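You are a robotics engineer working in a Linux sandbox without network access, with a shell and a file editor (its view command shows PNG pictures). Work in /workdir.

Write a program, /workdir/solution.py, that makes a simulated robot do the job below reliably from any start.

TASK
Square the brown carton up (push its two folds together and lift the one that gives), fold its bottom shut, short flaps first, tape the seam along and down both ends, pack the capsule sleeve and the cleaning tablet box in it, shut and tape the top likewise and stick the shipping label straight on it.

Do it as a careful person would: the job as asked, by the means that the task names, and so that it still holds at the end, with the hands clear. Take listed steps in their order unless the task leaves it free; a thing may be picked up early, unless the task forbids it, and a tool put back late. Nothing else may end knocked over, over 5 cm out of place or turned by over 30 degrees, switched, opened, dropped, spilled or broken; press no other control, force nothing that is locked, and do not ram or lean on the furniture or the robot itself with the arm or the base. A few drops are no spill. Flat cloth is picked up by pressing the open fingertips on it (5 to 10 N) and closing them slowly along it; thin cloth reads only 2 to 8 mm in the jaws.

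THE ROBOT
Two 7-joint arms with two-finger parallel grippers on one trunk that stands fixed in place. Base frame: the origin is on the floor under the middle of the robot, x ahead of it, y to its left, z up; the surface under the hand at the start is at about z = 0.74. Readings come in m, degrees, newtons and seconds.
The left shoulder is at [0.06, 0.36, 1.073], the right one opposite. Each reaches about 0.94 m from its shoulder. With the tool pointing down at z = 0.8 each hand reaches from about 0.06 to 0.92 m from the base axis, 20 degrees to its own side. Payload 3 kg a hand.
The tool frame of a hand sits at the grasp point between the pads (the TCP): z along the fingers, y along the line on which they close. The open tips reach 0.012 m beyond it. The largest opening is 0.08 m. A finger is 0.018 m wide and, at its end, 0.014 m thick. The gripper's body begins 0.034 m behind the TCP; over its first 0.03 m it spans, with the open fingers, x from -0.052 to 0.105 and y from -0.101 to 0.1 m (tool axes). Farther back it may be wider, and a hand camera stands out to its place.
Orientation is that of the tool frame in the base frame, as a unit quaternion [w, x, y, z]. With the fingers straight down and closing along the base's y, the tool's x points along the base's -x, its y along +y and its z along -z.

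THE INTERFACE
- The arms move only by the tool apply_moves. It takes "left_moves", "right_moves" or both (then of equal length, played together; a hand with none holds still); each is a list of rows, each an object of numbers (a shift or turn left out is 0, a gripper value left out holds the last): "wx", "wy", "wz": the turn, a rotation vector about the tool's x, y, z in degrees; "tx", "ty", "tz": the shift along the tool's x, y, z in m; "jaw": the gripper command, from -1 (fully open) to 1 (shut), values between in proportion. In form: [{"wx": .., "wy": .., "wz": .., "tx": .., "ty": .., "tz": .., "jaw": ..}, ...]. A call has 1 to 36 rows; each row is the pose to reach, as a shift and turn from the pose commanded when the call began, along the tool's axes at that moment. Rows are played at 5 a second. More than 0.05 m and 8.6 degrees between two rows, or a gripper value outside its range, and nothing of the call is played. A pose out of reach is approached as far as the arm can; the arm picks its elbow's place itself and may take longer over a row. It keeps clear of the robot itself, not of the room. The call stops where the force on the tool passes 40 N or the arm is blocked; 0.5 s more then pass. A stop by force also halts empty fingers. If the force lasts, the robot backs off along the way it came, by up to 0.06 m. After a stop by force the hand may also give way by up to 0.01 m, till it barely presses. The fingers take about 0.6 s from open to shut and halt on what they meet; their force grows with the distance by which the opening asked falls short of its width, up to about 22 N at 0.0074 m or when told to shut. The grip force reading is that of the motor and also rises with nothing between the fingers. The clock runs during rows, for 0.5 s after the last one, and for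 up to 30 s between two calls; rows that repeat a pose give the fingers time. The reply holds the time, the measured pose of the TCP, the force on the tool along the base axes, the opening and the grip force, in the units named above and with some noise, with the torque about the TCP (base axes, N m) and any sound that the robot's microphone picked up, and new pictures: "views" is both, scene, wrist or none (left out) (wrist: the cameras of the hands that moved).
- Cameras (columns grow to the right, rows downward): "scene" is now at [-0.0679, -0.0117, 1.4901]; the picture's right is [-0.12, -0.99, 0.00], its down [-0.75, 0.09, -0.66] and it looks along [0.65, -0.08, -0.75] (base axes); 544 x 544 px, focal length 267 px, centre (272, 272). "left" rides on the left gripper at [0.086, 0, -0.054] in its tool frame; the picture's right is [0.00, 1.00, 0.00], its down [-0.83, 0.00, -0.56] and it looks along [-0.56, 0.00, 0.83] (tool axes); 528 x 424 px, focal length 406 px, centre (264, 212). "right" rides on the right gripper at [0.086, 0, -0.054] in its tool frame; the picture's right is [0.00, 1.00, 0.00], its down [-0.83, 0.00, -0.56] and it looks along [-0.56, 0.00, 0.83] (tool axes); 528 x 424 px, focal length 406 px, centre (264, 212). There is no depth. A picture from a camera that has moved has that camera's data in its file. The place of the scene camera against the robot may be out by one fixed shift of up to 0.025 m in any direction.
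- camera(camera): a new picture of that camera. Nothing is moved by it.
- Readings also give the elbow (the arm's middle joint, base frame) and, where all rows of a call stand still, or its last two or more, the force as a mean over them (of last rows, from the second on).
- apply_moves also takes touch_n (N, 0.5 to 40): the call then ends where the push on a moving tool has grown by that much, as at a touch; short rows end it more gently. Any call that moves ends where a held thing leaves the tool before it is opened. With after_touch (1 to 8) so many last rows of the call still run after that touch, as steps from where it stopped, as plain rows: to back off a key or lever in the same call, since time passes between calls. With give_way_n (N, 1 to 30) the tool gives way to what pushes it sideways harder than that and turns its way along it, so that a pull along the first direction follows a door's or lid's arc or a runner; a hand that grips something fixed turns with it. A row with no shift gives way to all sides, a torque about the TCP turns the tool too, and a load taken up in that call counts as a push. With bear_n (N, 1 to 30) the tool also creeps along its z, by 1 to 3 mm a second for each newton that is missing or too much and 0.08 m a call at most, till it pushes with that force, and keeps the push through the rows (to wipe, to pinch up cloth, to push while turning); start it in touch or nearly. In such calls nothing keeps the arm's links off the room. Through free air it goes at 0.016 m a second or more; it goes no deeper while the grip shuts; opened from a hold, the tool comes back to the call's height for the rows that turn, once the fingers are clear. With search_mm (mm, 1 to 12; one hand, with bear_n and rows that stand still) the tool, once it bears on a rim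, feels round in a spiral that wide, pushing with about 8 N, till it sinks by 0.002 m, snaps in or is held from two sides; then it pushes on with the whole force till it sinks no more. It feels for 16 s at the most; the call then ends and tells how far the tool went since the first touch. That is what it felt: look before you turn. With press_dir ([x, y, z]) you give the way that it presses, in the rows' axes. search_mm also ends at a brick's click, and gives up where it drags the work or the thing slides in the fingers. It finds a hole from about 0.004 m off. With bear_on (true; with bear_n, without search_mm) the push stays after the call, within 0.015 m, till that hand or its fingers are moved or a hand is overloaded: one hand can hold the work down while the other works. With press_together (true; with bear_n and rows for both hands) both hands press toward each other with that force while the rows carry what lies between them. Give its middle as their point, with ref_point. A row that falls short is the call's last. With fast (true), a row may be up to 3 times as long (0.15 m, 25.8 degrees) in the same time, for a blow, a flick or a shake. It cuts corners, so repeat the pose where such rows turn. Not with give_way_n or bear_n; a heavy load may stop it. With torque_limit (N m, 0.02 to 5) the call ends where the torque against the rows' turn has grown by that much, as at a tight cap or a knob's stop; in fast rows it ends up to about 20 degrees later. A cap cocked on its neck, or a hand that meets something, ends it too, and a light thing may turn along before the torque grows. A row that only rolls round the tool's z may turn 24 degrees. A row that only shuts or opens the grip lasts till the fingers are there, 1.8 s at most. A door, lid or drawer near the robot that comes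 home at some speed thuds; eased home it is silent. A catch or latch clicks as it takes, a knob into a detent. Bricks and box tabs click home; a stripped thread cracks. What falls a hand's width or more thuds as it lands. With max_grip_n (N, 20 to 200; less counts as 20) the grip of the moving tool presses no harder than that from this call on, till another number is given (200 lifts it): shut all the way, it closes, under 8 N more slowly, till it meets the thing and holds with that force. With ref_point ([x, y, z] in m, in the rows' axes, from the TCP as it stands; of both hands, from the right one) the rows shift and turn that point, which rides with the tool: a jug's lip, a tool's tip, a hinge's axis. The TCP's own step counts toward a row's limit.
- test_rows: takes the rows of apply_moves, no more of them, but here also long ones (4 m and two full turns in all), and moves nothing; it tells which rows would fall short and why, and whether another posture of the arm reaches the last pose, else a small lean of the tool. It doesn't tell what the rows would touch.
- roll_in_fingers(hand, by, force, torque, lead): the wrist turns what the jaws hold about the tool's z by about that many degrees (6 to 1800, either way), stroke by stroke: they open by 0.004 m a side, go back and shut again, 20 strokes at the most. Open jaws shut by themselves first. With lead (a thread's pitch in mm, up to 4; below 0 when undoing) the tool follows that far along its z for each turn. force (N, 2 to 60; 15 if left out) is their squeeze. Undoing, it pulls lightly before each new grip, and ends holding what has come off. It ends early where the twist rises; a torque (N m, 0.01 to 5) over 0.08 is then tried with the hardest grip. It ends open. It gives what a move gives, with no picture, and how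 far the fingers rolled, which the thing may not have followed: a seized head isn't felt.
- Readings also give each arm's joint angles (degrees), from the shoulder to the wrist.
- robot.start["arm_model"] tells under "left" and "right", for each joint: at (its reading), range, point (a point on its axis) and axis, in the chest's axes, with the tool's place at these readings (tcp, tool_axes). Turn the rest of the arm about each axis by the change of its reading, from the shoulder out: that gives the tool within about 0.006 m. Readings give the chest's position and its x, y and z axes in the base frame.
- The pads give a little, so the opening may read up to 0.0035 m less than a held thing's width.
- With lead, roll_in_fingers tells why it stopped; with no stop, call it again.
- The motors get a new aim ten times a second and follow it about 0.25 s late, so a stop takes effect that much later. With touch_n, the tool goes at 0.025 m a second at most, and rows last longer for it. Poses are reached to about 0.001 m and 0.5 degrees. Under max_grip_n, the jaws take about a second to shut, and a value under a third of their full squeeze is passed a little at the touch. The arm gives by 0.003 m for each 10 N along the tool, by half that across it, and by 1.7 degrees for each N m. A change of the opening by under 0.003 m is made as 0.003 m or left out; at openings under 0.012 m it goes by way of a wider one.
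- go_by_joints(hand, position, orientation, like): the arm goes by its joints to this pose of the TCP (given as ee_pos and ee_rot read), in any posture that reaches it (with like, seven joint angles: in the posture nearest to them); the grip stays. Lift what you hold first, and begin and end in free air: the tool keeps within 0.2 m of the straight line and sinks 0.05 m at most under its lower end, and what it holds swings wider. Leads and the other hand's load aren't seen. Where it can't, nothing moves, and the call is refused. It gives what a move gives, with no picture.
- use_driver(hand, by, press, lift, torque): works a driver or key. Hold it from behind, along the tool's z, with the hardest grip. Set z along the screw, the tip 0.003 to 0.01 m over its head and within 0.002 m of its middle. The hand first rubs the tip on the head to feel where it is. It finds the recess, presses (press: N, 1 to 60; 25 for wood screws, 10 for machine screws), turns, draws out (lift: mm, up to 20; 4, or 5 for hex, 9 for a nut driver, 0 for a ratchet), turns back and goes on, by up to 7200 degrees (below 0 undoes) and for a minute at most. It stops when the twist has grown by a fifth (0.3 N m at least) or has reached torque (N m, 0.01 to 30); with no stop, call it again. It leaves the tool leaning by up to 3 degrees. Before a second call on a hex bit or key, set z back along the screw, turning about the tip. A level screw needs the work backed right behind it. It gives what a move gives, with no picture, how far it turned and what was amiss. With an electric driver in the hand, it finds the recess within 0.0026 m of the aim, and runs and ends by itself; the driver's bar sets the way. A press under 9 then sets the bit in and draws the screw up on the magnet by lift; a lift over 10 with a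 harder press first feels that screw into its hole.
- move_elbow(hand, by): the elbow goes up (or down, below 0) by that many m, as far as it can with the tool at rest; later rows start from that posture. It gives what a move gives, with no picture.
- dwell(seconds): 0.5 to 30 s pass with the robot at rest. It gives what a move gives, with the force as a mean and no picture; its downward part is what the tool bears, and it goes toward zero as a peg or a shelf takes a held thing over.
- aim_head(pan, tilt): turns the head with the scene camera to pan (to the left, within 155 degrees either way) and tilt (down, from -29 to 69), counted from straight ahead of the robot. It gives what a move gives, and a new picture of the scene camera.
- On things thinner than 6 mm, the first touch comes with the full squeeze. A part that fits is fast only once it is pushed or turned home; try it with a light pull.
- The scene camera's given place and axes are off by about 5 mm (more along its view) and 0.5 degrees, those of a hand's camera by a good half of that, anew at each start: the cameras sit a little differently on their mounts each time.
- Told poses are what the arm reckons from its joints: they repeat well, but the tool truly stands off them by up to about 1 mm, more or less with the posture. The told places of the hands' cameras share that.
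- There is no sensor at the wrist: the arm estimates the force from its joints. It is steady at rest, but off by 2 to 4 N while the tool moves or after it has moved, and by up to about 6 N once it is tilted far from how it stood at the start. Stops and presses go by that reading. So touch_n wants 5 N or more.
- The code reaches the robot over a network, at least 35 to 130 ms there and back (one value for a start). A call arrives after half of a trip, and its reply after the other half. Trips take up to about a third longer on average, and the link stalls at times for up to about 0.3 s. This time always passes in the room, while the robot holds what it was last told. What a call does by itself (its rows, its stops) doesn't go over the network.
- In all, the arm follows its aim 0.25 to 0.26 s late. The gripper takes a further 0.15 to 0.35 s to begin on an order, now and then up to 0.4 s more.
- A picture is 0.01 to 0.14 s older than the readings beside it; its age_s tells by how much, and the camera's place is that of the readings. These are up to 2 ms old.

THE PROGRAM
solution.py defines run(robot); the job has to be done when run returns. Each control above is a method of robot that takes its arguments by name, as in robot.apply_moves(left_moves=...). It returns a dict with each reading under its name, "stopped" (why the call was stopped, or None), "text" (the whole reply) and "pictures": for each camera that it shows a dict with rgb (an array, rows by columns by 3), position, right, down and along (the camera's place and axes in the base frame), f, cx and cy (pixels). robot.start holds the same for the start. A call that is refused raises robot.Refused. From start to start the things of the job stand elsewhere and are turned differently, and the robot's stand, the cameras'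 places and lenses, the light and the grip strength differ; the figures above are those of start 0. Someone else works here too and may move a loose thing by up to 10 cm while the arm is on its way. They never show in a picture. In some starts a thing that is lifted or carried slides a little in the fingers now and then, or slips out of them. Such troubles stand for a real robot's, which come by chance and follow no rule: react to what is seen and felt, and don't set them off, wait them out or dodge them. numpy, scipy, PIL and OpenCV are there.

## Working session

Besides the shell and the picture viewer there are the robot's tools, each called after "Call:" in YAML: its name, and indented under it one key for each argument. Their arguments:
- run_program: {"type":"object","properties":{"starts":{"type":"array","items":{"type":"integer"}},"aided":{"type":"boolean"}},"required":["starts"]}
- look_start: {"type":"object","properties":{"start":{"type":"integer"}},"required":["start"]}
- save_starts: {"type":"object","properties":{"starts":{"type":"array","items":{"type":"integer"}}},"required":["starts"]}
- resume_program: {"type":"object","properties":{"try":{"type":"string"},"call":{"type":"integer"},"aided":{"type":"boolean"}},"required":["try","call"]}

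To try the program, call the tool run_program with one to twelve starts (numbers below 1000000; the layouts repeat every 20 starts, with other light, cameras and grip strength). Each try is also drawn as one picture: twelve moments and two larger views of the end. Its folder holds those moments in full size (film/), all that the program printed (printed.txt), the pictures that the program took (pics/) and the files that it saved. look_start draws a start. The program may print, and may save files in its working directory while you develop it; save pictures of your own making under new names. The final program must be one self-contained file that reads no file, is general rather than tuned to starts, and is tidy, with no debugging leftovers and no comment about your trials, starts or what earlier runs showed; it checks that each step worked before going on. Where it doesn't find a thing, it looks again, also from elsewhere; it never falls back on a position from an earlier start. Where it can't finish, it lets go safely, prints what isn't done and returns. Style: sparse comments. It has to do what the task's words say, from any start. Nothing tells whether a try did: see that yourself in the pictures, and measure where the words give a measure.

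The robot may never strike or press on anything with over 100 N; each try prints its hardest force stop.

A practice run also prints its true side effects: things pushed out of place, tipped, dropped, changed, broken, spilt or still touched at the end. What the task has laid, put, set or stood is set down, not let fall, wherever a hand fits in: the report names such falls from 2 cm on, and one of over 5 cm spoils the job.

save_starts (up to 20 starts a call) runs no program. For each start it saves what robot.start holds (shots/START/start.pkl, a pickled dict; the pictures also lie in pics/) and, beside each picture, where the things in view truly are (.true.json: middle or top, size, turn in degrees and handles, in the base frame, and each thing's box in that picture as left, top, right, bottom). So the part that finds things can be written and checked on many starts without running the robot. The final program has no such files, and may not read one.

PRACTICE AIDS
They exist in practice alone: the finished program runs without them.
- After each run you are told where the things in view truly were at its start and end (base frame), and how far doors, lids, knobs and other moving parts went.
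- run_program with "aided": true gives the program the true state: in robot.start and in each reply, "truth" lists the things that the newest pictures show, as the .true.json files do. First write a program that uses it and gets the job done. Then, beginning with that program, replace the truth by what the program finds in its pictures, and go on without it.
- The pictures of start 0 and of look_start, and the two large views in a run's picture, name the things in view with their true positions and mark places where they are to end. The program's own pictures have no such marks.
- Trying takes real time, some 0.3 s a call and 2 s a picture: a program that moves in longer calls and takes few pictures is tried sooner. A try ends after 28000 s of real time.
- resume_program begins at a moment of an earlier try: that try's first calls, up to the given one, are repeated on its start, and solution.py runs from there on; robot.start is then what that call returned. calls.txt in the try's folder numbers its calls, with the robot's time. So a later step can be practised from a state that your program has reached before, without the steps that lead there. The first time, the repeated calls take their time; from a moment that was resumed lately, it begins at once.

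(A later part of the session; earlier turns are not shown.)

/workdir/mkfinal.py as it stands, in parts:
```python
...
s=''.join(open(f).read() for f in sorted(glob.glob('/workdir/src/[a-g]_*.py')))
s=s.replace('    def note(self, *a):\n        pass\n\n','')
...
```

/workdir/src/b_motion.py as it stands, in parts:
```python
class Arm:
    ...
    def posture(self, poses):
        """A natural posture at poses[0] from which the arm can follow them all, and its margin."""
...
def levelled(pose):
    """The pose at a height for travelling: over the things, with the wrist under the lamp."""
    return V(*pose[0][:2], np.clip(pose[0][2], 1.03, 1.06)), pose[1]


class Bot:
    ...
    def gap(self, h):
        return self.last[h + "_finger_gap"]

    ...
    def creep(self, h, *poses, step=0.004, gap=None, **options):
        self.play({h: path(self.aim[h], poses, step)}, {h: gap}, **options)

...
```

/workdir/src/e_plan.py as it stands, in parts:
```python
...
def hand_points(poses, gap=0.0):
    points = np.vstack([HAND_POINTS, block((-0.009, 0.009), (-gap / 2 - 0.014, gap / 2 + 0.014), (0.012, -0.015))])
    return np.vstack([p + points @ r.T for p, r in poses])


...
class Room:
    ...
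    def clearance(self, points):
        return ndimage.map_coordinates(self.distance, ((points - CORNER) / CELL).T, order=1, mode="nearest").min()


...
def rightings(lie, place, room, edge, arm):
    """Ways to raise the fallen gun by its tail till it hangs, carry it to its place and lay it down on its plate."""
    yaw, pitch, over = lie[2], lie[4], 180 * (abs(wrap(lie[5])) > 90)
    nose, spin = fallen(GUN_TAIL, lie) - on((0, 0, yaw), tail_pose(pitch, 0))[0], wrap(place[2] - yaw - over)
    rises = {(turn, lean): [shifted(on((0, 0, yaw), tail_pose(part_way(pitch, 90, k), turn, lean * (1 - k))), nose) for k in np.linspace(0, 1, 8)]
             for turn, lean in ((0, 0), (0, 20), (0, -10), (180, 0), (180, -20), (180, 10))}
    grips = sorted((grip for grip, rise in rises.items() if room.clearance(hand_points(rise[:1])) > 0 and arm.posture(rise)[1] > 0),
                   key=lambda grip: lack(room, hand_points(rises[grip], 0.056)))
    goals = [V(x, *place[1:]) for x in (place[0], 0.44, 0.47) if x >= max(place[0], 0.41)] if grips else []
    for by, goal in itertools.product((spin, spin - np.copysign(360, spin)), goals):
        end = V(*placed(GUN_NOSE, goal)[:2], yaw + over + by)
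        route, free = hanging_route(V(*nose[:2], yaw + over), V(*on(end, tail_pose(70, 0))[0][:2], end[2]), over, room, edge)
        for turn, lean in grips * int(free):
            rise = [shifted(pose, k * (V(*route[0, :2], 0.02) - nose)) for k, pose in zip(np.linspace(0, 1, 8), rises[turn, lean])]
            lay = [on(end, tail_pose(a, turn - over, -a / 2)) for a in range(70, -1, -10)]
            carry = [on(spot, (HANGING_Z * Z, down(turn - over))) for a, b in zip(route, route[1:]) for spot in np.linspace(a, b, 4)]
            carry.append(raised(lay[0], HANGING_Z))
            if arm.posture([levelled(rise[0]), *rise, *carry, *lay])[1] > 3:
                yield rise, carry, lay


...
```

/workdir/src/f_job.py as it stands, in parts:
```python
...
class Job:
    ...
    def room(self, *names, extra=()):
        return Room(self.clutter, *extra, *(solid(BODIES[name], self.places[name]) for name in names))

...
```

```bash
cd /workdir; sed -n 1,330p src/f_job.py
```

```text
SHAPES = {CARTON: flat_shape, GUN: gun_shape, LABEL: label_shape,
          SLEEVE: partial(goods_shape, SLEEVE), TABLETS: partial(goods_shape, TABLETS)}
FLAP_STATES = ((0, 0), (85, 0), (85, 50), (90, 90), (0, -64), (85, -64))
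Load = collections.namedtuple("Load", "name least_gap place way_back like", defaults=[None])
Step = collections.namedtuple("Step", "what do check ready", defaults=[lambda: None, None])


class Job:
    def __init__(self, robot):
        self.robot, self.bot = robot, Bot(robot)
        self.lenses = {camera: Lens() for camera in HANDS}
        self.places, self.shapes, self.edge, self.clutter, self.bench = {}, {CARTON: flat_shape()}, 0.0, None, None
        self.held, self.lost, self.blocked, self.doubted = {}, {}, set(), np.zeros(3)
        self.seen, self.strips, self.fresh_strip, self.peeling = None, [], False, None
        self.gun_retreat, self.gun_shift, self.failed_fetches, self.left_undone = [], 0.0, 0, {}

    def picture(self, camera):
        return self.robot.camera(camera=camera)["pictures"][camera]

    def view(self, camera):
        self.seen = View(self.picture(camera), self.lenses[camera], self.edge, self.bot.gap(camera))
        return self.seen

    def home(self, hands=(R, L), poses=HOME):
        for h in hands:
            if np.linalg.norm(self.bot.aim[h][0] - poses[h][0]) > 0.01:
                self.bot.enter({h: [poses[h]]})

    def alone(self, h, poses, gap):
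        other = OTHER[h]
        near = min(np.linalg.norm((at - HOME[other][0])[:2]) for at, _ in poses) < 0.3
        self.home([other], ASIDE if near else HOME)
        self.bot.enter({h: poses}, {h: gap})

    def look(self, target, distance, lean=20):
        h = L if target[1] > (-0.2 if target[0] < 0.55 else -0.03) else R
        h = OTHER[h] if h in self.held else h
        self.alone(h, [view_pose(h, target, distance, lean)], 0.08)
        return self.view(h)

    def search(self, name, shape, views):
        """Looks for a thing in these views and, while it isn't found, at the best guess and all over the table."""
        spots, guessing = [(0.45, -0.05), (0.5, -0.4), (0.5, 0.3), (0.65, -0.1)], False
        while True:
            match, place = max((view.search(name, shape) for view in views), key=lambda result: result[0])
            if match > 0.5:
                return place
            guessing = match > 0.3 and not guessing
            if not (guessing or spots):
                raise Failed(f"the {name} wasn't found")
            x, y = place[:2] if guessing else spots.pop(0)
            views = [self.look(V(min(x, 0.7), y, TABLE), 0.42)]

    def locate(self, name, shape=None, extras=((),), play=0, near=None):
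        """A close look at a thing. Gives its place, then the shape's arguments: one of extras, refined if it has play."""
        shape, place = shape or SHAPES[name], self.places[name] if near is None else near
        for lean in (20, 20, 30, 12):
            corners = placed(np.vstack(shape(*extras[0])), place)
            middle, span = (corners.max(0) + corners.min(0)) / 2, np.ptp(corners, axis=0)
            view = self.look(middle, 0.25 + 0.5 * span[2] + 0.3 * span[1], lean)
            fitted, match = view.fit(name, shape, [(*place, *extra) for extra in extras], (0.016, 0.016, 6, *[play] * len(extras[0])))
            self.note(name, fitted, match)
            if match > 0.65 and np.linalg.norm(fitted[:2] - place[:2]) < 0.04:
                self.places[name], self.shapes[name] = fitted[:3], shape(*fitted[3:])
                return fitted
            place = fitted[:3] if match > 0.65 else self.search(name, partial(shape, *extras[0]), [view])
        raise Failed(f"the {name} doesn't look as it should")

    def confirm(self, name, h, slack=(0.014, 0.014, 10)):
        """A last look from right beside a thing. A place that was looked at anew after a doubt is trusted."""
        place = self.places[name]
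        fitted, match = self.view(h).fit(name, lambda: self.shapes[name], [place], (0.006, 0.006, 3), 4, whole=False)
        self.note("confirm", name[:3], (fitted - place) * (1000, 1000, 1), match)
        if (match < 0.5 or np.any(abs(fitted - place) > slack)) and np.any(abs(self.doubted - place) > slack):
            self.doubted = place
            raise Failed(f"the {name} seems to have been moved")

    def note(self, *a):
        pass

    def see_tube(self, far=0.121):
        if abs(self.locate(CARTON, lambda lean: tube_shape(lean, far), [(0,)], 16)[3]) > 12:
            raise Failed("the carton isn't square")

    def see_flaps(self, z, short, long, goods=()):
        """Checks the standing carton, and puts it back on its spot if it has strayed."""
        find = partial(self.locate, CARTON, partial(box_shape, z), sorted(FLAP_STATES, key=lambda state: state != (short, long)))
        place, angles = np.split(find(), [3])
        if np.any(np.sign(angles) != np.sign((short, long))):
            raise Failed("the flaps don't stand as they should")
        if np.any(abs(place - self.bench) > (0.016, 0.016, 6)) or stretch(place) > 0.026:
            self.flip((z, z, 0.035 * Z, 0))
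            find()
        for name in goods:
            if not self.seen.holds(name, self.places[CARTON]):
                raise Failed(f"the {name} isn't in the carton")

    def see_tape(self, z):
        self.fresh_strip = False
        self.see_flaps(z, 90, 90)
        place = self.places[CARTON]
        self.bot.enter({h: [on(place, end_view(h, z))] for h in HANDS})
        contrast = [self.view(h).tape_contrast(place, SIDE[h], z + HALF[2] - 0.033) for h in HANDS]
        self.note("tails", tuple(contrast))
        if min(contrast) < 0.14:
            if self.strips.count(z) < 3:
                raise Failed("the tape doesn't run down both ends")
            self.left_undone[z] = f"tape down both ends from the {'top' if z == UPRIGHT else 'bottom'}"

    def room(self, *names, extra=()):
        return Room(self.clutter, *extra, *(solid(BODIES[name], self.places[name]) for name in names))

    def both(self, place, pose, values, retry=True):
        """Both hands follow pose(h, value). If a jolt stops them, they go on once from where they are."""
        paths = {h: [on(place, pose(h, v)) for v in values] for h in HANDS}
        try:
            self.bot.play(paths)
        except Failed:
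            if not retry:
                raise
            self.both(place, pose, values[nearest(paths[R], self.bot.aim[R]):], False)

    def survey(self):
        self.bot.enter({h: [LOOKOUT[h]] for h in HANDS}, {h: 0.08 for h in HANDS})
        pictures = {h: [self.picture(h)] for h in HANDS}
        self.bot.move_all({h: [rolled(LOOKOUT[h], -SIDE[h] * a) for a in (15, 30, 45)] for h in HANDS})
        for h in HANDS:
            pictures[h].append(self.picture(h))
            self.lenses[h].calibrate(pictures[h], self.bot.gap(h))
        starts = sum((View(pictures[h][0], self.lenses[h]).table_starts() for h in HANDS), [])
        if len(starts) < 5:
            raise Failed("the table's edge wasn't found")
        self.edge = float(np.percentile(starts, 25))
        views = [View(pictures[h][i], self.lenses[h], self.edge) for i in (0, 1) for h in HANDS]
        self.places = {name: self.search(name, shape, views) for name, shape in SHAPES.items()}
        self.clutter = clutter(views[:2], self.places)

    def choose_flat(self, *fixed):
        return choose_flat(self.room(GUN, LABEL, *fixed), self.room(*SIZE), self.edge, self.places[CARTON], self.bench)

    def plan_path(self):
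        """Chooses the carton's spot. Gives the points that it and the hands pass on the way there, and at work there."""
        self.bench = choose_bench(self.room(GUN, LABEL), self.room(*SIZE), self.edge)
        return opening_sweeps(self.places[CARTON], self.choose_flat(), self.bench) + bench_sweeps(self.bench)

    def make_room(self):
        """Sets things aside if they lie in the carton's path, or could not be taken once it stands."""
        sweeps, gun, room = self.plan_path(), self.places[GUN], self.room(CARTON, *SIZE)
        shifts = [x - gun[0] for x in (0.48, 0.46, 0.44) if x > gun[0] + 0.05 and room.clearance(placed(GUN_POINTS, (x, *gun[1:]))) > 0.012]
        if shifts and not self.gun_shift and crowding(self.room(GUN, LABEL), sweeps) > 0.02:
            self.see_gun()
            self.take_gun(shifts[0])
            self.put_back(R)
            sweeps = self.plan_path()
        passed = np.vstack([*sweeps, placed(hand_points([gun_grasp()], 0.05), self.places[GUN])])
        for name, others in ((TABLETS, ()), (SLEEVE, (TABLETS,))):
            later = self.room(GUN, LABEL, *others, extra=[solid(OPEN_CARTON, self.bench)])
            now = self.room(*(other for other in self.places if other != name))
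            in_the_way = Room(solid(BODIES[name], self.places[name])).clearance(passed) < 0.014
            way = None if in_the_way else first_in_reach(name, packings(name, self.places[name], later, self.bench), self.bot.arms)
            if way is None or way.roll or way.cramped > 0.02:
                way = self.take_goods(name, parkings(name, self.locate(name), now, later, Room(traced(passed)), self.edge))
                self.set_down(way.hand, way.goal, *way.onward[:-1])

    def check_held(self, h):
        name, least_gap, place, *_ = self.held[h]
        if self.bot.gap(h) < least_gap or "left the tool" in str(self.bot.last["stopped"]):
            del self.held[h]
            self.lost[name], self.places[name] = place, V(*self.bot.pose(h)[0][:2], self.places[name][2])
            self.bot.jaws(h, self.bot.gap(h) + 0.01)
            raise Failed(f"the {name} slipped out")

    def set_down(self, h, place, *poses):
        *over, pose = poses
        self.bot.move(h, *over, shifted(pose, 0.05 * Z), shifted(pose, 0.025 * Z))
        self.check_held(h)
        self.bot.creep(h, pose, touch_n=10)
        self.check_held(h)
        self.bot.jaws(h, self.bot.gap(h) + 0.024)
        self.places[self.held.pop(h).name] = place
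        self.bot.move(h, shifted(pose, 0.05 * Z), over[-1])

    def take_goods(self, name, ways):
        way = first_in_reach(name, (way for way in ways if (way.hand, way.lean, way.roll) not in self.blocked), self.bot.arms)
        if way is None:
            raise Failed(f"the {name} is out of reach")
        bot, h, (pose, lifted) = self.bot, way.hand, taking_poses(name, way)
        self.note("take", h, str(way.end.round(2)), way.lean, way.roll, way.cramped, "" if way.goal is None else str(way.goal.round(2)))
        self.alone(h, [shifted(pose, 0.07 * Z), pose, lifted, *way.onward], SIZE[name][1] + 0.022)
        self.confirm(name, h)
        self.blocked.add((h, way.lean, way.roll))
        bot.lower(h, pose)
        self.blocked.clear()
        for opening in V(*SIZE[name][1:]) - 0.0045:
            bot.jaws(h, opening + 0.0032 * bool(way.roll))
            if bot.gap(h) > opening + (0.004 if way.roll else 0.0008):
                break
        if way.roll:
            bot.move(h, shifted(pose, 0.01 * Z))
            bot.jaws(h, opening)
        self.held[h] = Load(name, opening + 0.0008, way.end, (lifted, pose))
        self.note("grip", bot.gap(h), bot.last[h + "_finger_force"])
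        bot.move(h, shifted(pose, 0.02 * Z), lifted)
        self.check_held(h)
        return way

    def slide_carton(self):
        for height in (0.0085, 0.0075, 0.007, 0.0065):
            start = self.locate(CARTON)
            flat = self.choose_flat(*SIZE)
            if np.linalg.norm((flat - start) * (1, 1, 0.003)) < 0.012:
                return
            h = L if start[1] + flat[1] > -0.1 else R
            over, press = (touch(V(0, 0, TABLE + z), down(), -Z, 0.08) for z in (0.03, height))
            self.alone(h, [on(start, over), on(flat, press)], 0.08)
            self.confirm(CARTON, h)
            self.bot.creep(h, on(start, press), touch_n=20)
            self.bot.play({h: path(self.bot.aim[h], [on(flat, press)], 0.008, 2)})
            self.bot.move(h, on(flat, over), raised(on(flat, over), 0.95))
            self.places[CARTON] = flat
        self.locate(CARTON)

    def square(self):
        self.slide_carton()
        bot, place = self.bot, self.places[CARTON]
        K = axes(place)[1]
        outside = {h: shifted(on(place, square_pose(h, 2)), K @ Y * SIDE[h] * 0.012) for h in HANDS}
        bot.enter({h: [shifted(outside[h], 0.012 * Z), *(on(place, square_pose(h, a)) for a in (45, 90))] for h in (R, L)}, {L: 0.0, R: 0.046})
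        self.confirm(CARTON, L, (0.05, 0.015, 6))
        bot.creep(L, shifted(outside[L], 0.003 * Z), step=0.002)
        bot.creep(L, shifted(outside[L], -0.005 * Z), step=0.0005, touch_n=6)
        error = np.clip(bot.pose(L)[0][2] + 0.0015 - outside[L][0][2], -0.002, 0.003) * Z

        def pose(h, a, press=0.003):
            return shifted(square_pose(h, a, push, press), error * (h == L))

        bot.move_all({L: [shifted(outside[L], error)], R: [outside[R]]}, step=0.005)
        push, rest = 0.0, bot.force(R)
        bot.creep(L, on(place, pose(L, 2)))
        for push in steps(-0.003, 0.03, 0.003):
            bot.creep(R, on(place, pose(R, 2)))
            if (rest - bot.force(R)) @ K @ Y > 18:
                break
        else:
            raise Failed("the fingers missed the folds")
        self.note("push", error[2], push, rest - bot.force(R))
        self.both(place, pose, steps(2, 131, 4))
        bot.dwell(25)
        bot.play({R: [on(place, pose(R, a, 0.001)) for a in steps(131, 94.5, 4)]})
        bot.creep(R, shifted(bot.aim[R], K @ V(0, -0.012, 0.008)), step=0.002)
        bot.move_all({h: [shifted(bot.aim[h], K @ V(0, SIDE[h] * 0.03, 0.1))] for h in HANDS})
        self.places[CARTON] = place + (*K[:2, 1] * 0.01, 0)

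    def flip(self, flip):
        start, end = self.places[CARTON], lying_place(self.bench) if flip[1] == LYING else self.bench

        def pose(h, k, lift=0.0, out=-0.002):
            return on(part_way(start, end, k), flip_pose(h, flip, k, lift, out))

        def play(values):
            self.bot.play({h: [pose(h, *v) for v in values] for h in HANDS})

        self.bot.enter({h: [pose(h, 0, 0.08, 0.045), pose(h, 0), pose(h, 0.3, 0.015), pose(h, 0.6, 0.015), pose(h, 1)] for h in (R, L)},
                       {h: 0.0 for h in HANDS})
        self.confirm(CARTON, L)
        self.bot.move_all({h: [pose(h, 0, 0, 0.0185)] for h in HANDS})
        play([(0, 0, out) for out in (0.0125, 0.0075, 0.0035, 0.0015, 0, -0.002, -0.002)])
        play([(0, lift) for lift in (0.002, 0.006, 0.011, 0.015)] + [(k * k * (3 - 2 * k), 0.015) for k in steps(0, 1, 1 / 25)]
             + [(1, lift) for lift in (0.011, 0.007, 0.004, 0.002, 0.0005, 0)])
        play([(1, 0, out) for out in (0.0005, 0.0035, 0.0115, 0.0215)] + [(1, up, 0.0215 + up / 4) for up in steps(0, 0.16, 0.04)])
        self.places[CARTON] = V(*end)

    def bend(self, pose, angles, gap, seconds, away, hover=0.015):
        """Both hands bend two opposite flaps together, so that the carton stays put, and hold them till the creases set."""
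        bot, place, (start, limit, back) = self.bot, self.places[CARTON], angles
        bot.enter({h: [on(place, shifted(pose(h, start, hover), 0.03 * Z)), *(on(place, pose(h, a)) for a in (start, 10, 90, limit))]
                   for h in (R, L)}, {h: gap for h in HANDS})
        self.confirm(CARTON, L)
        bot.move_all({h: [on(place, pose(h, start, hover))] for h in HANDS}, step=0.015)
        self.both(place, lambda h, off: pose(h, start, off), hover * V(0.66, 0.33, 0.13, 0))
        self.both(place, pose, [*steps(start, -10, 4)] * (start < -10) + [*steps(max(start, -10), 40, 2.8), *steps(40, limit, 4.5)])
        bot.dwell(seconds)
        self.both(place, pose, steps(limit, back, 5))
        bot.move_all({h: [shifted(bot.aim[h], axes(place)[1] @ (away * (SIDE[h], SIDE[h], 1)))] for h in HANDS})

    def fold_short_flaps(self, z):
        self.bend(partial(short_pose, z), (0, 152 if z == UPSIDE_DOWN else 139, 65), 0.08, 25, V(0, 0.05, 0.13))

    def fold_long_flaps(self, z):
        self.bend(partial(long_pose, z), (0 if z == UPSIDE_DOWN else -75, 92, 30), 0.06, 20, V(-0.03, 0, 0.1))

    def spread_flaps(self):
        self.bend(partial(spread_pose, UPRIGHT), (0, 115, 45), 0.06, 3, 0.1 * Z, 0.008)

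    def gun_way(self, place):
        """The poses down to the gun, and the posture that they need if it lies close to the shoulder."""
        pose = on(place, gun_grasp())
        way = [shifted(pose, V(max(0.04, 0.49 - pose[0][0]), 0, 0.24)), shifted(pose, 0.05 * Z), pose]
        return way, ELBOW_OUT if self.bot.arms[R].posture(way)[1] < 9 else None

    def take_gun(self, shift=0.0):
        """Picks the gun up. It is to be put down again this far ahead of where it lay."""
        bot, ((high, above, pose), like) = self.bot, self.gun_way(self.places[GUN])
        bot.enter({R: [high, above, pose]}, {R: 0.05}, like)
        bot.move(R, above)
        self.confirm(GUN, R)
        bot.lower(R, pose)
        bot.jaws(R, 0.0)
        self.gun_shift += shift
        place = self.places[GUN] + shift * X
        way, like = self.gun_way(place)
        self.held[R] = Load(GUN, 0.015, place, way[::2], like)
        bot.move(R, above, high)
        self.check_held(R)

    def put_back(self, h):
        *_, place, way_back, like = self.held[h]
        if like:
            self.bot.enter({h: way_back}, like=like)
        self.set_down(h, place, *way_back)

    def find_fallen_gun(self):
        """Looks at it from all sides: where it was last, and then all over the table."""
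        spots = [self.places[GUN], (0.55, -0.35), (0.5, 0.15), (0.62, -0.1), (0.5, -0.55)]
        for _ in range(7):
            target, views = V(*spots.pop(0)[:2], GUN_Z), []
            for yaw in (0, 70, -70, 180):
                pose = side_view(target, yaw)
                h = L if pose[0][1] > MIDDLE else R
                if self.bot.arms[h].posture([levelled(pose), pose])[1] > 4 and self.passes(partial(self.alone, h, [pose], 0.08)):
```

```bash
cd /workdir; sed -n 330,640p src/f_job.py; cat src/g_run.py
```

```text
                if self.bot.arms[h].posture([levelled(pose), pose])[1] > 4 and self.passes(partial(self.alone, h, [pose], 0.08)):
                    views.append(View(self.picture(h), self.lenses[h]))
            lie, match = fit_fallen_gun(views, self.shapes[CARTON], self.places[CARTON], self.edge) if len(views) > 1 else (None, 0.0)
            self.note("fallen", lie, match, views)
            if match > 0.3:
                spots.insert(0, fallen(V(0.06, 0, GUN_Z), lie))
                if match > 0.5 and np.linalg.norm((spots[0] - target)[:2]) < 0.12:
                    self.places[GUN] = spots[0]
                    return lie
            spots.append(target)
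        raise Failed("the tape gun wasn't found")

    def slide_gun(self, h, poses):
        """Two fingertips bear on the gun's head and push it over the table."""
        bot = self.bot
        self.alone(h, poses, 0.07)
        bot.creep(h, shifted(poses[1], 0.014 * Z), touch_n=7)
        if not bot.last["stopped"]:
            bot.creep(h, poses[1], step=0.0007, touch_n=7)
        bot.play({h: path(bot.aim[h], [raised(pose, bot.aim[h][0][2]) for pose in poses[4::4] + poses[-1:]], 0.006, 2)}, bear_n=12)
        bot.sync(h)
        self.places[GUN] = bot.aim[h][0]
        bot.move(h, shifted(bot.aim[h], 0.06 * Z))

    def tip_gun(self, lie, room):
        def rating(choice):
            h, (cost, poses) = choice
            return min(10, self.bot.arms[h].posture(poses)[1]) - 1000 * (cost + lack(room, hand_points(poses, 0.08))) - (h == L)

        bot, (h, (_, poses)) = self.bot, max(itertools.product(HANDS, tippings(lie, room)), key=rating)
        _, grip, *tilted, away = poses
        self.alone(h, poses, 0.08)
        bot.lower(h, grip)
        bot.jaws(h, 0.048)
        try:
            bot.creep(h, *tilted)
        finally:
            bot.jaws(h, 0.08)
        bot.creep(h, away, step=0.008)

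    def right_gun(self, rise, carry, lay):
        bot = self.bot
        self.alone(R, [shifted(rise[0], 0.06 * Z), *rise, *carry, *lay], 0.056)
        bot.lower(R, rise[0])
        try:
            bot.jaws(R, 0.0, max_grip_n=20)
            for poses in (rise[:1], rise, carry, lay):
                if bot.gap(R) > 0.015:
                    bot.creep(R, *poses, step=0.02)
                    self.note("righting", bot.gap(R), bot.force(R))
        finally:
            bot.jaws(R, 0.045, max_grip_n=200)
            self.places[GUN] = bot.aim[R][0] + 0.1 * X
        bot.move(R, shifted(bot.aim[R], 0.06 * Z))

    def way_home(self, lie, place, room):
        """The one move that takes the gun to its place, if there is one."""
        slides = slidings(lie, place, room, self.bot.arms) if on_its_plate(lie) else ()
        lifts = rightings(lie, place, room, self.edge, self.bot.arms[R])
        return next(itertools.chain((partial(self.slide_gun, *way) for way in slides), (partial(self.right_gun, *way) for way in lifts)), None)

    def way_out(self, lie, place, room):
        """A slide after which there is a way home, or else the most promising one."""
        slides, tried = [], collections.Counter()
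        for station in stations(lie, place, room, self.edge)[:200]:
            for way in itertools.islice(slidings(lie, station[:3], room, self.bot.arms), int(tried[station[2]] < 3)):
                tried[station[2]] += 1
                slides.append(partial(self.slide_gun, *way))
                if self.way_home(station, place, room):
                    return slides[-1]
        if not slides:
            raise Failed("the tape gun is out of reach")
        return slides[0]

    def fetch_gun(self, place):
        """Brings a gun that has slipped out back to its place."""
        self.passes(partial(self.locate, CARTON, self.shapes[CARTON].copy))
        room = self.room(LABEL, *SIZE, extra=[solid(self.shapes[CARTON], self.places[CARTON])])
        for _ in range(7):
            lie = self.find_fallen_gun()
            if abs(wrap(lie[5], 180)) > 60:
                self.tip_gun(lie, room)
            elif on_its_plate(lie) and np.all(abs(wrap(place - lie[:3])) < (0.018, 0.018, 8)):
                self.places[GUN] = lie[:3]
                return
            else:
                (self.way_home(lie, place, room) or self.way_out(lie, place, room))()
        raise Failed("the tape gun isn't back in its place")

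    def see_gun(self):
        place = self.places[GUN]
        if not self.passes(partial(self.locate, GUN)):
            self.lost[GUN] = place
            raise Failed("the tape gun doesn't lie as it did")

    def recover(self):
        """Finds what has slipped out. A gun that has done its work and can't be fetched doesn't hold up the rest."""
        for name, place in list(self.lost.items()):
            if name != GUN:
                self.locate(name)
            elif self.failed_fetches < 2 or UPRIGHT not in self.strips:
                self.failed_fetches += 1
                self.fetch_gun(place)
                self.failed_fetches = 0
            else:
                self.left_undone[GUN] = "put the tape gun back"
            del self.lost[name]

    def tape(self, z):
        """The left hand holds the flaps down; the gun rolls up the left end, along the seam and down the right end."""
        bot, place, end, slid = self.bot, self.places[CARTON], HALF[1], 0.0

        def holding(along, *ups):
            return [on(place, hold_pose(z, along, up)) for up in ups]

        def roll(points):
            bot.heard = ""
            bot.play({R: [on(place, gun_pose(z, *point, slid=slid)) for point in points]})
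            self.note("roll", bot.force(R), bot.heard)
            self.check_held(R)
            return bot.heard

        if self.fresh_strip:
            return
        self.see_gun()
        self.home([R])
        bot.enter({L: holding(-0.053, 0.13, 0)}, like=WRIST_CLEAR)
        self.confirm(CARTON, L)
        bot.move(L, *holding(-0.053, 0.055), gap=0.08)
        bot.creep(L, *holding(-0.053, 0.02))
        bot.creep(L, *holding(-0.053, -0.004), gap=0.06)
        self.note("hold", bot.last["left_joint angles"], bot.force(L), bot.last["right_finger_force"])
        self.take_gun(-self.gun_shift * (z == UPRIGHT))
        detour = [on(place, pose) for pose in gun_detour(z)]
        self.gun_retreat = detour[-2::-1]
        bot.move(R, *detour)
        self.note("gun", bot.last["right_joint angles"], bot.last["right_finger_force"])
        press = np.interp(bot.last["right_finger_force"], (24, 40), (0.005, 0.002)) + 0.003 * self.strips.count(z)
        for deep in press + V(0, 0.003, 0.006, 0.009):
            rise = [(end - deep - 0.6 * press * ramp(up, -0.045, 0) + 0.005 * ramp(up, 0, 0.015), up) for up in steps(-0.045, 0.027, 0.0036)]
            if "rip" in roll([(end + out - deep, -0.045) for out in steps(0.03, 0, 0.003)] + rise[:7]) and "rip" in roll(rise[7:]):
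                break
            bot.move(R, shifted(bot.aim[R], 0.04 * Y), detour[-1], step=0.01)
        else:
            raise Failed("the tape didn't take")
        roll([(end - s - deep, 0.027) for s in (0.005, 0.01)] + [(end - 0.01 - deep, 0.025)])
        rest = bot.force(R)[2]
        for up in steps(0.025, 0, 0.0015):
            bot.play({R: [on(place, gun_pose(z, end - 0.01 - deep, up))]})
            if bot.force(R)[2] > rest + 7:
                slid = up - 0.012
                break
        self.note("slid", slid, bot.force(R)[2] - rest)
        if "rip" not in roll([(end - s, 0.0095) for s in steps(0.01 + deep, 0.05, 0.003)]):
            raise Failed("the tape didn't take")
        bot.creep(L, *holding(-0.053, 0.02), step=0.005)
        bot.move(L, on(place, shifted(hold_pose(z, -0.05, 0.04), -0.11 * X)))
        self.gun_retreat = [on(place, gun_pose(z, -end - 0.13, 0.05, -110))]
        roll([(end - s, 0.0095, np.interp(s, (0.05, 0.19), (-85, -130))) for s in steps(0.05, 0.2, 0.006)])
        bot.move(L, *holding(0.04, 0.04, 0.008))
        bot.creep(L, *holding(0.04, -0.005))
        self.note("hold2", bot.force(L))
        roll([(-end - out, 0.0095, -130) for out in steps(-0.007, 0.024, 0.004)]
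             + [(-end - 0.024, 0.0095 - 0.0145 * k, -130 - 30 * k) for k in steps(0, 1, 0.15)]
             + [(-end - out, -0.005, -160) for out in steps(0.024, 0.004 - press / 2, 0.003)])
        roll([(-end - 0.004 + press / 2, up, -160) for up in steps(-0.005, -0.042, 0.004)])
        if "snap" not in roll([(-end - out, -0.042, np.interp(out, (0.02, 0.06), (-160, -141))) for out in steps(0.004, 0.13, 0.008)]):
            raise Failed("the tape wasn't cut")
        self.strips.append(z)
        self.fresh_strip = True
        bot.move_all({R: self.gun_retreat, L: holding(0.04, 0.1)})
        self.gun_retreat = []
        self.put_back(R)

    def pack(self, name, others):
        bot, place = self.bot, self.places[CARTON]
        if self.seen.holds(name, place):
            return
        room = self.room(GUN, LABEL, *others, extra=[solid(OPEN_CARTON, place)])
        way = self.take_goods(name, packings(name, self.locate(name), room, place))
        h, (*over, inside) = way.hand, way.onward
        bot.move(h, *over)
        self.check_held(h)
        bot.lower(h, inside, 0.015)
        bot.jaws(h, self.held.pop(h).least_gap + 0.0097)
        self.places[name] = place
        bot.move(h, shifted(bot.aim[h], 0.03 * Z), raised(bot.aim[h], 1.0), step=0.025)

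    def take_label(self):
        bot, label, place = self.bot, self.locate(LABEL), self.places[CARTON]
        room = self.room(GUN, extra=[solid(box_shape(UPRIGHT), place)])
        h, swing, pitch = self.peeling = choose_peeling(label, place, room, bot.arms, self.blocked)
        self.note("peel", *self.peeling)
        _, before, *bent, peeled, lifted = poses = peel_poses(h, swing, label, pitch)
        self.blocked.add(self.peeling)
        self.home([OTHER[h]], ASIDE if h == R else HOME)
        bot.enter({h: poses}, {h: 0.045})
        self.blocked.clear()
        self.confirm(LABEL, h)
        bot.move(h, before)
        bot.move(h, bent[0], step=0.01)
        bot.play({h: bent + bent[-1:] * 5}, {h: [*np.linspace(0.045, 0.014, len(bent))] + [0.0] * 5})
        self.held[h] = Load(LABEL, -1, label, (lifted, bent[-1]))
        bot.creep(h, peeled)
        bot.move(h, lifted, step=0.012)

    def stick_label(self):
        if not self.held:
            self.take_label()
        bot, place, (h, swing, _) = self.bot, self.places[CARTON], self.peeling
        *laying, free, away = poses = lay_poses(h, swing, place)
        other = OTHER[h]

        def dab(along, *ups):
            return [on(place, dab_pose(other, along, up)) for up in ups]

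        bot.enter({h: poses})
        bot.enter({other: dab(0.11, 0.12) + dab(0.035, 0) + dab(-0.05, 0)}, {other: 0.03})
        bot.creep(h, *laying)
        bot.move(other, *dab(0.02, 0.02))
        bot.creep(other, *dab(0.02, -0.004))
        del self.held[h]
        bot.jaws(h, 0.012)
        bot.creep(h, free, step=0.002)
        bot.move(h, away)
        self.home([h])
        for along in (0.02, 0.047, 0.0, -0.02, -0.047):
            bot.creep(other, *dab(along, 0.006, -0.004, -0.004, 0.006))
        bot.move(other, raised(bot.aim[other], 1.0))

    def see_label(self):
        place = self.places[CARTON]
        goal = V(*placed(LABEL_ACROSS * X, place)[:2], place[2] + 90)
        off = self.locate(LABEL, partial(label_shape, UPRIGHT + HALF[2]), near=goal) - goal
        if np.linalg.norm(off[:2]) > 0.03 or abs(wrap(off[2], 180)) > 8:
            raise Failed("the label isn't straight on the carton")

    def withdraw(self, keep=None):
        """Lifts the hands off the work, puts back what they hold, and takes them home."""
        bot, retreat, self.gun_retreat = self.bot, self.gun_retreat, []
        calmly = partial(contextlib.suppress, Failed, self.robot.Refused)
        bot.sync(*HANDS)
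        for h in list(self.held):
            self.passes(partial(self.check_held, h))
        for pose in retreat and [shifted(bot.aim[R], 0.02 * Z), *retreat[nearest(retreat, bot.aim[R]):]]:
            with calmly():
                bot.move(R, pose, step=0.02)
        for h in sorted(HANDS, key=lambda h: -bot.aim[h][0][2]):
            back = shifted(bot.aim[h], 0.02 * Z - 0.015 * bot.aim[h][1][:, 2])
            if back[0][2] < 1.03:
                with calmly():
                    bot.move(h, back, levelled(back), step=0.02)
        for h in sorted(HANDS, key=lambda h: h not in self.held):
            with calmly():
                if h in self.held and self.held[h].name != keep:
                    bot.enter({h: self.held[h].way_back}, like=self.held[h].like)
                    self.set_down(h, self.held[h].place, *self.held[h].way_back)
            with calmly():
                self.home([h])
            if h in self.held:
                self.passes(partial(self.check_held, h))

    def steps(self):
        flaps, bottom, top = partial(partial, self.see_flaps), UPSIDE_DOWN, UPRIGHT
        return [Step("look the table over", self.survey),
                Step("make room", self.make_room),
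                Step("square the carton up", self.square, self.see_tube),
                Step("stand it bottom up", partial(self.flip, FLIPS[0]), flaps(bottom, 0, 0)),
                Step("fold the bottom's short flaps", partial(self.fold_short_flaps, bottom), flaps(bottom, 85, 0)),
                Step("fold the bottom's long flaps", partial(self.fold_long_flaps, bottom), flaps(bottom, 85, 50)),
                Step("tape the bottom", partial(self.tape, bottom), partial(self.see_tape, bottom), flaps(bottom, 85, 50)),
                Step("lay the carton on its side", partial(self.flip, FLIPS[1]), partial(self.see_tube, HALF[2])),
                Step("stand it upright", partial(self.flip, FLIPS[2]), flaps(top, 0, 0)),
                Step("spread the top's long flaps", self.spread_flaps, flaps(top, 0, -64)),
                Step("pack the capsule sleeve", partial(self.pack, SLEEVE, [TABLETS]), flaps(top, 0, -64, [SLEEVE])),
                Step("pack the tablet box", partial(self.pack, TABLETS, []), flaps(top, 0, -64, SIZE)),
                Step("fold the top's short flaps", partial(self.fold_short_flaps, top), flaps(top, 85, -64)),
                Step("fold the top's long flaps", partial(self.fold_long_flaps, top), flaps(top, 85, 50)),
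                Step("tape the top", partial(self.tape, top), partial(self.see_tape, top), flaps(top, 85, 50)),
                Step("stick the label on", self.stick_label, self.see_label)]

    def carry_out(self, before, step):
        """Does a step. After a trouble it looks whether the step before still stands, else whether this one came off."""
        for attempt in range(8):
            try:
                self.recover()
                if attempt and not self.passes(step.ready or before.check):
                    step.check()
                    return True
                step.do()
                step.check()
                return True
            except (Failed, self.robot.Refused) as trouble:
                print(f"Trouble in the step '{step.what}': {trouble}")
                self.note("trouble")
                self.withdraw(keep=LABEL)
        return False

    def passes(self, check):
        with contextlib.suppress(Failed):
            check()
            return True
        return False


def run(robot):
    job = Job(robot)
    plan, done = job.steps(), 0
    try:
        while done < len(plan) and job.carry_out(plan[max(0, done - 1)], plan[done]):
            done += 1
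    finally:
        job.withdraw()
        undone = [*job.left_undone.values(), *(step.what for step in plan[done:])]
        print("Not done: " + "; ".join(undone) if undone else "The job is done.")
```

```bash
cd /workdir; cat src/a_base.py src/b_motion.py; sed -n 305,318p runs/149_start615/calls.txt
```

```text
"""Squares up a carton, tapes its bottom, packs it, tapes its top and labels it."""
import collections
import contextlib
import itertools
from functools import partial

import cv2
import numpy as np
from scipy import ndimage
from scipy.spatial.transform import Rotation, Slerp

X, Y, Z = np.eye(3)
L, R = "left", "right"
HANDS = (L, R)
SIDE, OTHER = {L: 1, R: -1}, {L: R, R: L}
TABLE, MIDDLE = 0.74, -0.08

# A place is (x, y, yaw). The carton's x runs across its seam, its y along it.
HALF = np.array([0.0735, 0.1035, 0.0528])
FLAP = 0.071
UPSIDE_DOWN, LYING, UPRIGHT = TABLE + 0.121, TABLE + 0.0735, TABLE + 0.053
SLEEVE, TABLETS, GUN, LABEL, CARTON = "capsule sleeve", "tablet box", "tape gun", "label", "carton"
SIZE = {SLEEVE: (0.15, 0.04, 0.04), TABLETS: (0.11, 0.045, 0.035)}
GUN_Z = TABLE + 0.029
LABEL_HALF, LABEL_Z, LABEL_ACROSS = (0.057, 0.038), TABLE + 0.075, 0.028


class Failed(Exception):
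    pass


class FellShort(Failed):
    pass


def V(*a):
    return np.array(a, float)


def unit(v):
    return np.asarray(v, float) / np.linalg.norm(v)


def rot(axis, degrees):
    x, y, z = axis
    k, a = np.array([[0, -z, y], [z, 0, -x], [-y, x, 0]]), np.radians(degrees)
    return np.eye(3) + np.sin(a) * k + (1 - np.cos(a)) * k @ k


def frame(z, x):
    z = unit(z)
    x = unit(x - z * (x @ z))
    return np.column_stack([x, np.cross(z, x), z])


def down(yaw=0.0):
    return rot(Z, yaw) @ np.diag([-1.0, 1.0, -1.0])


def turn_between(a, b):
    return np.degrees(np.arccos(np.clip((np.trace(a.T @ b) - 1) / 2, -1, 1)))


def wrap(angle, period=360):
    return (angle + period / 2) % period - period / 2


def ramp(x, a, b):
    return float(np.clip((x - a) / (b - a), 0, 1))


def steps(a, b, size):
    return np.linspace(a, b, int(np.ceil(abs(b - a) / size)) + 1)[1:]


def part_way(a, b, k):
    return np.asarray(a) + (np.asarray(b) - a) * k


def axes(place, z=0.0):
    return V(place[0], place[1], z), rot(Z, place[2])


def placed(points, place):
    origin, K = axes(place)
    return origin + points @ K.T


def shifted(pose, by):
    return pose[0] + by, pose[1]


def block(*ranges):
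    return np.array(list(itertools.product(*ranges)), float)


class Arm:
    """Kinematics, to choose postures that keep the elbow up and the joints off their limits."""

    def __init__(self, model, chest):
        self.q0 = np.radians(model["at"])
        self.low, self.high = np.radians(model["range"]).T
        self.low[3] = max(self.low[3], np.radians(35))
        self.points = np.array(model["point"]) + chest
        self.axes = np.array([unit(a) for a in model["axis"]])
        self.tcp = np.array(model["tcp"]) + chest
        self.tool = Rotation.from_matrix(np.array(model["tool_axes"]).T).as_matrix()

    def forward(self, q):
        r, t, points, spins = np.eye(3), np.zeros(3), [], []
        for point, axis, angle in zip(self.points, self.axes, np.degrees(q - self.q0)):
            points.append(r @ point + t)
            spins.append(r @ axis)
            m = rot(spins[-1], angle)
            r, t = m @ r, m @ (t - points[-1]) + points[-1]
        p = r @ self.tcp + t
        return p, r @ self.tool, np.vstack([np.cross(spins, p - points).T, 0.3 * np.transpose(spins)])

    def solve(self, pose, q, rounds):
        for _ in range(rounds):
            at, tool, jac = self.forward(q)
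            miss = np.r_[pose[0] - at, 0.3 * Rotation.from_matrix(pose[1] @ tool.T).as_rotvec()]
            if np.linalg.norm(miss) < 3e-4:
                break
            dq = jac.T @ np.linalg.solve(jac @ jac.T + 1e-4 * np.eye(6), miss)
            q = np.clip(q + dq * min(1, 0.4 / abs(dq).max()), self.low, self.high)
        return q, np.linalg.norm(miss)

    def follow(self, poses, q):
        """The least distance from a joint limit along the poses, in degrees, and the last posture."""
        least = 180.0
        for pose in poses[:1] + path(poses[0], poses[1:], 0.07, 16):
            q, miss = self.solve(pose, q, 12)
            least = min(least, np.degrees(np.minimum(q - self.low, self.high - q)).min() - 1000 * miss)
            if least < -10:
                break
        return least, q

    def posture(self, poses):
        """A natural posture at poses[0] from which the arm can follow them all, and its margin."""
        found = []
        for twist, roll in itertools.product((0, 70, -70), (-150, -45, 60)):
            q = np.radians([20, 10, 0, 130, twist, 60, roll])
            for _ in range(3):
                q[2] = 0
                q, miss = self.solve(poses[0], q, 15)
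            if all(abs(q - other).max() > 0.3 for other in found):
                found.append(q)
        margins = [self.follow(poses, q)[0] for q in found]
        costs = [abs(q[2]) + abs(q[0]) / 2 + max(0, abs(q[4]) - 1.8) + max(0, -q[5]) / 2 - min(m, 20) / 50 + 3 * (m < 0)
                 for q, m in zip(found, margins)]
        return found[np.argmin(costs)], margins[np.argmin(costs)]

    def leading_to(self, poses, like, joint):
        """The posture at poses[0] from which the arm gets to the last pose with one joint as in `like`."""
        q = np.radians(like)
        for _ in range(10):
            q[joint] = np.radians(like[joint])
            q = self.solve(poses[-1], q, 15)[0]
        return self.follow(poses[::-1], q)[::-1]


def between(a, b, shares):
    turns = Slerp([0, 1], Rotation.from_matrix([a[1], b[1]]))(shares).as_matrix()
    return [(a[0] + (b[0] - a[0]) * k, r) for k, r in zip(shares, turns)]


def path(start, poses, step, turn=8.0):
    out = []
    for a, b in zip([start, *poses], poses):
        n = int(max(np.linalg.norm(b[0] - a[0]) / step, turn_between(a[1], b[1]) / turn) + 0.99)
        out += between(a, b, np.linspace(0, 1, n + 1)[1:]) if n else []
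    return out or list(poses[-1:])


def nearest(poses, pose):
    return np.argmin([np.linalg.norm(p - pose[0]) + 0.003 * turn_between(r, pose[1]) for p, r in poses])


def levelled(pose):
    """The pose at a height for travelling: over the things, with the wrist under the lamp."""
    return V(*pose[0][:2], np.clip(pose[0][2], 1.03, 1.06)), pose[1]


class Bot:
    def __init__(self, robot):
        self.robot, self.last, self.heard = robot, robot.start, ""
        self.arms = {h: Arm(robot.start["arm_model"][h], np.array(robot.start["chest position"])) for h in HANDS}
        self.aim = {h: self.pose(h) for h in HANDS}

    def pose(self, h):
        w, x, y, z = self.last[h + "_ee_rot"]
        return V(*self.last[h + "_ee_pos"]), Rotation.from_quat([x, y, z, w]).as_matrix()

    def force(self, h):
        return V(*self.last[h + "_contact_force"])

    def joints(self, h):
        return np.radians(self.last[h + "_joint angles"])

    def gap(self, h):
        return self.last[h + "_finger_gap"]

    def sync(self, *hands):
        self.aim.update({h: self.pose(h) for h in hands})

    def take(self, reply, touching=False):
        self.last = reply
        self.heard += " ".join(line for line in reply["text"].split("\n") if "heard" in line)
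        if reply["stopped"]:
            self.sync(*HANDS)
            if not touching:
                raise Failed(f"the arm was stopped: {reply['stopped']}")

    def rows(self, h, poses, gaps):
        at, tool = self.aim[h]
        rows = []
        for (p, r), gap in zip(poses, gaps):
            move = (*tool.T @ (p - at), *np.degrees(Rotation.from_matrix(tool.T @ r).as_rotvec()))
            rows.append(dict(zip(("tx", "ty", "tz", "wx", "wy", "wz"), map(float, move))))
            if gap is not None:
                rows[-1]["jaw"] = float(np.clip(1 - gap / 0.04, -1, 1))
        return rows

    def play(self, paths, gaps=None, **options):
        """Plays one pose a row for each hand in paths; gaps holds an opening, or one for each row."""
        count = max(map(len, paths.values()))
        paths = {h: poses + poses[-1:] * (count - len(poses)) for h, poses in paths.items()}
        gaps = {h: np.broadcast_to((gaps or {}).get(h), count) for h in paths}
        for i in range(0, count, 36):
            moves = {h + "_moves": self.rows(h, poses[i:i + 36], gaps[h][i:]) for h, poses in paths.items()}
            self.aim.update({h: poses[i:i + 36][-1] for h, poses in paths.items()})
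            self.take(self.robot.apply_moves(**moves, **options), "touch_n" in options)
            if self.last["stopped"]:
                return
            for h in paths:
                (p, r), (aim, tool) = self.pose(h), self.aim[h]
                if np.linalg.norm(p - aim) > 0.015 or turn_between(r, tool) > 6:
                    self.sync(*HANDS)
                    raise FellShort(f"the {h} arm fell short")

    def creep(self, h, *poses, step=0.004, gap=None, **options):
        self.play({h: path(self.aim[h], poses, step)}, {h: gap}, **options)

    def lower(self, h, pose, slack=0.004):
        self.creep(h, pose, step=0.005, touch_n=10)
        if np.linalg.norm(self.aim[h][0] - pose[0]) > slack:
            raise Failed(f"the {h} hand met something")

    def move_all(self, routes, gaps=None, step=0.045):
        paths = {}
        for h, poses in routes.items():
            *early, before, end = [self.aim[h]] + path(self.aim[h], poses, step)
            paths[h] = (early + [before])[1:] + between(before, end, (0.6, 0.9, 1.0))
        self.play(paths, gaps)

    def move(self, h, *poses, step=0.045, gap=None):
        self.move_all({h: poses}, {h: gap}, step)

    def jaws(self, h, gap, **options):
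        self.play({h: [self.aim[h]] * 6}, {h: gap}, **options)

    def dwell(self, seconds):
        self.take(self.robot.dwell(seconds=seconds))

    def turn_joints(self, h, pose, posture):
        x, y, z, w = Rotation.from_matrix(pose[1]).as_quat().tolist()
        try:
            reply = self.robot.go_by_joints(hand=h, position=pose[0].tolist(), orientation=[w, x, y, z], like=np.degrees(posture).tolist())
        except self.robot.Refused:
            way = [self.arms[h].forward(part_way(self.joints(h), posture, k)) for k in steps(0, 0.9, 0.1)]
            return self.move(h, *map(levelled, way), pose)
        self.aim[h] = pose
        self.take(reply)

    def drawn_in(self, h, pose, posture):
        """The pose moved toward the arm's own shoulder as far as this posture allows, and the posture there."""
        x, y, _ = pose[0]
        for share in (1, 0.6, 0.3, 0):
            near = shifted(pose, share * V(min(0, 0.5 - x), SIDE[h] * max(0, 0.2 - SIDE[h] * (y - MIDDLE)), 0))
            slack, q = self.arms[h].follow([pose, near], posture)
            if slack > 5:
                break
        return near, q

    def enter(self, routes, gaps=None, like=None):
        """Takes each hand over the things to the first of its poses, in a posture that suits them all."""
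        ways = {}
        for h in sorted(routes, key=lambda h: abs(self.aim[h][0][1] - MIDDLE)):
            arm, poses = self.arms[h], [levelled(routes[h][0]), *routes[h]]
            best, margin = arm.posture(poses) if like is None else arm.leading_to(poses, *like)
            aside, posture = self.drawn_in(h, poses[0], best)
            way = [levelled(self.aim[h])] + [aside] * (len(routes) > 1)
            on_the_way, q = arm.follow([self.aim[h], *way, poses[0]], self.joints(h))
            if on_the_way < 2 or abs(q - best).max() > (0.1 if like else 0.35) or arm.follow(poses, q)[0] < min(15, margin - 2):
                with contextlib.suppress(FellShort):
                    self.move(h, way[0])
                    if way[0][0][0] > 0.52:
                        self.move(h, self.drawn_in(h, way[0], self.joints(h))[0])
                self.turn_joints(h, aside, posture)
                way = []
            elif len(routes) > 1:
                self.move(h, *way)
                way = []
            ways[h] = way + poses[:2]
        self.move_all(ways, gaps)


305 784.4 s camera
306 794.6 s apply_moves
307 797.6 s apply_moves
308 801.1 s apply_moves
309 801.9 s apply_moves
310 807.6 s apply_moves
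311 815.4 s apply_moves
312 818.1 s apply_moves
313 823.5 s apply_moves
314 826.1 s apply_moves
315 829.4 s apply_moves
316 830.7 s apply_moves
317 835.3 s go_by_joints
318 836.4 s apply_moves
```

```bash
cd /workdir; python - <<'E'
p='src/e_plan.py'; s=open(p).read()
old="            if arm.posture([levelled(rise[0]), *rise, *carry, *lay])[1] > 3:\n"
new="            if room.clearance(hand_points(lay, 0.045)) > 0.003 and arm.posture([levelled(rise[0]), *rise, *carry, *lay])[1] > 3:\n"
assert old in s
open(p,'w').write(s.replace(old,new))
p='src/f_job.py'; s=open(p).read()
old="""            for poses in (rise[:1], rise, carry, lay):
                if bot.gap(R) > 0.015:
                    bot.creep(R, *poses, step=0.02)
"""
new="""            for poses, step in ((rise[:1], 0.01), (rise, 0.015), (carry, 0.02), (lay, 0.01)):
                if bot.gap(R) > 0.015:
                    bot.creep(R, *poses, step=step)
"""
assert old in s
open(p,'w').write(s.replace(old,new))
E
cat dev/dead.py; cat mkfinal.py; nproc; time OMP_NUM_THREADS=1 python dev/dead.py "range(240,340)" 2>&1 | tail -8
```

```text
# offline: does the gun recovery's planner reach home from random lies?  python dev/dead.py N [seed]
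import sys; sys.path.insert(0,'/workdir/dev')
from rs import *
from multiprocessing import Pool
LAY=pickle.load(open('/workdir/dev/layouts.pkl','rb'))
def case(k):
    rng=np.random.default_rng(k); o=LAY[k%20]; z=(UPRIGHT,UPSIDE_DOWN)[k//20%2]
    room=Room(o['clutter'],solid(BODIES[LABEL],o['places'][LABEL]),solid(box_shape(z,85,48),o['bench']))
    while True:
        roll=180*(rng.random()<0.4); hub=V(rng.uniform(o['edge']+0.04,0.7),rng.uniform(-0.58,0.15),rng.uniform(-180,180))
        lie=V(*hub,GUN_Z,0,roll); lie[:2]+=hub[:2]-fallen(GUN_HUB,lie)[:2]
        if room.clearance(fallen(GUN_POINTS,lie))>0 and fallen(GUN_POINTS,lie)[:,0].min()>o['edge']-0.07: return o,room,lie
def go(k):
    o,room,lie=case(k); first=lie.copy(); t=time.time()
    arms={h:Arm(o['start']['arm_model'][h],np.array(o['start']['chest position'])) for h in HANDS}
    job=Job.__new__(Job); job.bot=B(); job.bot.arms=arms; job.edge=o['edge']; job.places=dict(o['places']); job.shapes={CARTON:flat_shape()}
    job.passes=lambda f:True; job.room=lambda *a,**k:room; log=[]; st={'lie':lie}
    job.find_fallen_gun=lambda: st['lie'].copy()
    def right(rise,carry,lay):
        p,r=lay[-1]; yaw=np.degrees(np.arctan2(*(carry[-2][0]-p)[1::-1])); st['lie']=V(*(p-rot(Z,yaw)@GUN_TAIL)[:2],yaw,GUN_Z,0,0); log.append('R%.0f'%sum(np.degrees(Rotation.from_matrix(b[1]@a[1].T).as_rotvec()[2]) for a,b in zip(carry,carry[1:-1])))
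    def slide(h,poses):
        lie=st['lie']; turn=sum(np.degrees(Rotation.from_matrix(b[1]@a[1].T).as_rotvec()[2]) for a,b in zip(poses,poses[1:]))
        new=lie+V(0,0,turn,0,0,0); new[:2]+=poses[-1][0][:2]-fallen(GUN_HUB,new)[:2]; st['lie']=new
        log.append('S%s%.0f/%.0f'%(h[0],100*np.linalg.norm((poses[-1][0]-poses[1][0])[:2]),turn))
    job.right_gun=right; job.slide_gun=slide
    try: job.fetch_gun(o['places'][GUN]); ok=True
    except Failed: ok=False
    return k,ok,first,log,time.time()-t
if __name__=='__main__':
    ks=eval(sys.argv[1])
    with Pool(2) as p: out=p.map(go,ks,1)
    for k,ok,first,log,t in out:
        if not ok or any('!' in l for l in log) or len(ks)<25 or t>25 or len(log)>3: print(k,'ok' if ok else 'DEAD',first[[0,1,2,5]].round(2),' '.join(log),'%.0fs'%t)
    print(sum(o[1] for o in out),'of',len(out),'clean',sum(o[1] and not any('!' in l for l in o[3]) for o in out),'mean t %.1f'%np.mean([o[4] for o in out]),'moves %.1f'%np.mean([len(o[3]) for o in out]))
#!/usr/bin/env python
import glob,re
s=''.join(open(f).read() for f in sorted(glob.glob('/workdir/src/[a-g]_*.py')))
s=s.replace('    def note(self, *a):\n        pass\n\n','')
s=re.sub(r'^ *self\.note\(.*\n','',s,flags=re.M)
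assert 'note' not in s
open('/workdir/solution.py','w').write(s.rstrip()+'\n'); compile(s,'s','exec'); print(len(s.splitlines()),'lines')
2
Still running in the background as job /tmp/bash_jobs.1000/3cbbc82ad4fe (pid 10809).
```

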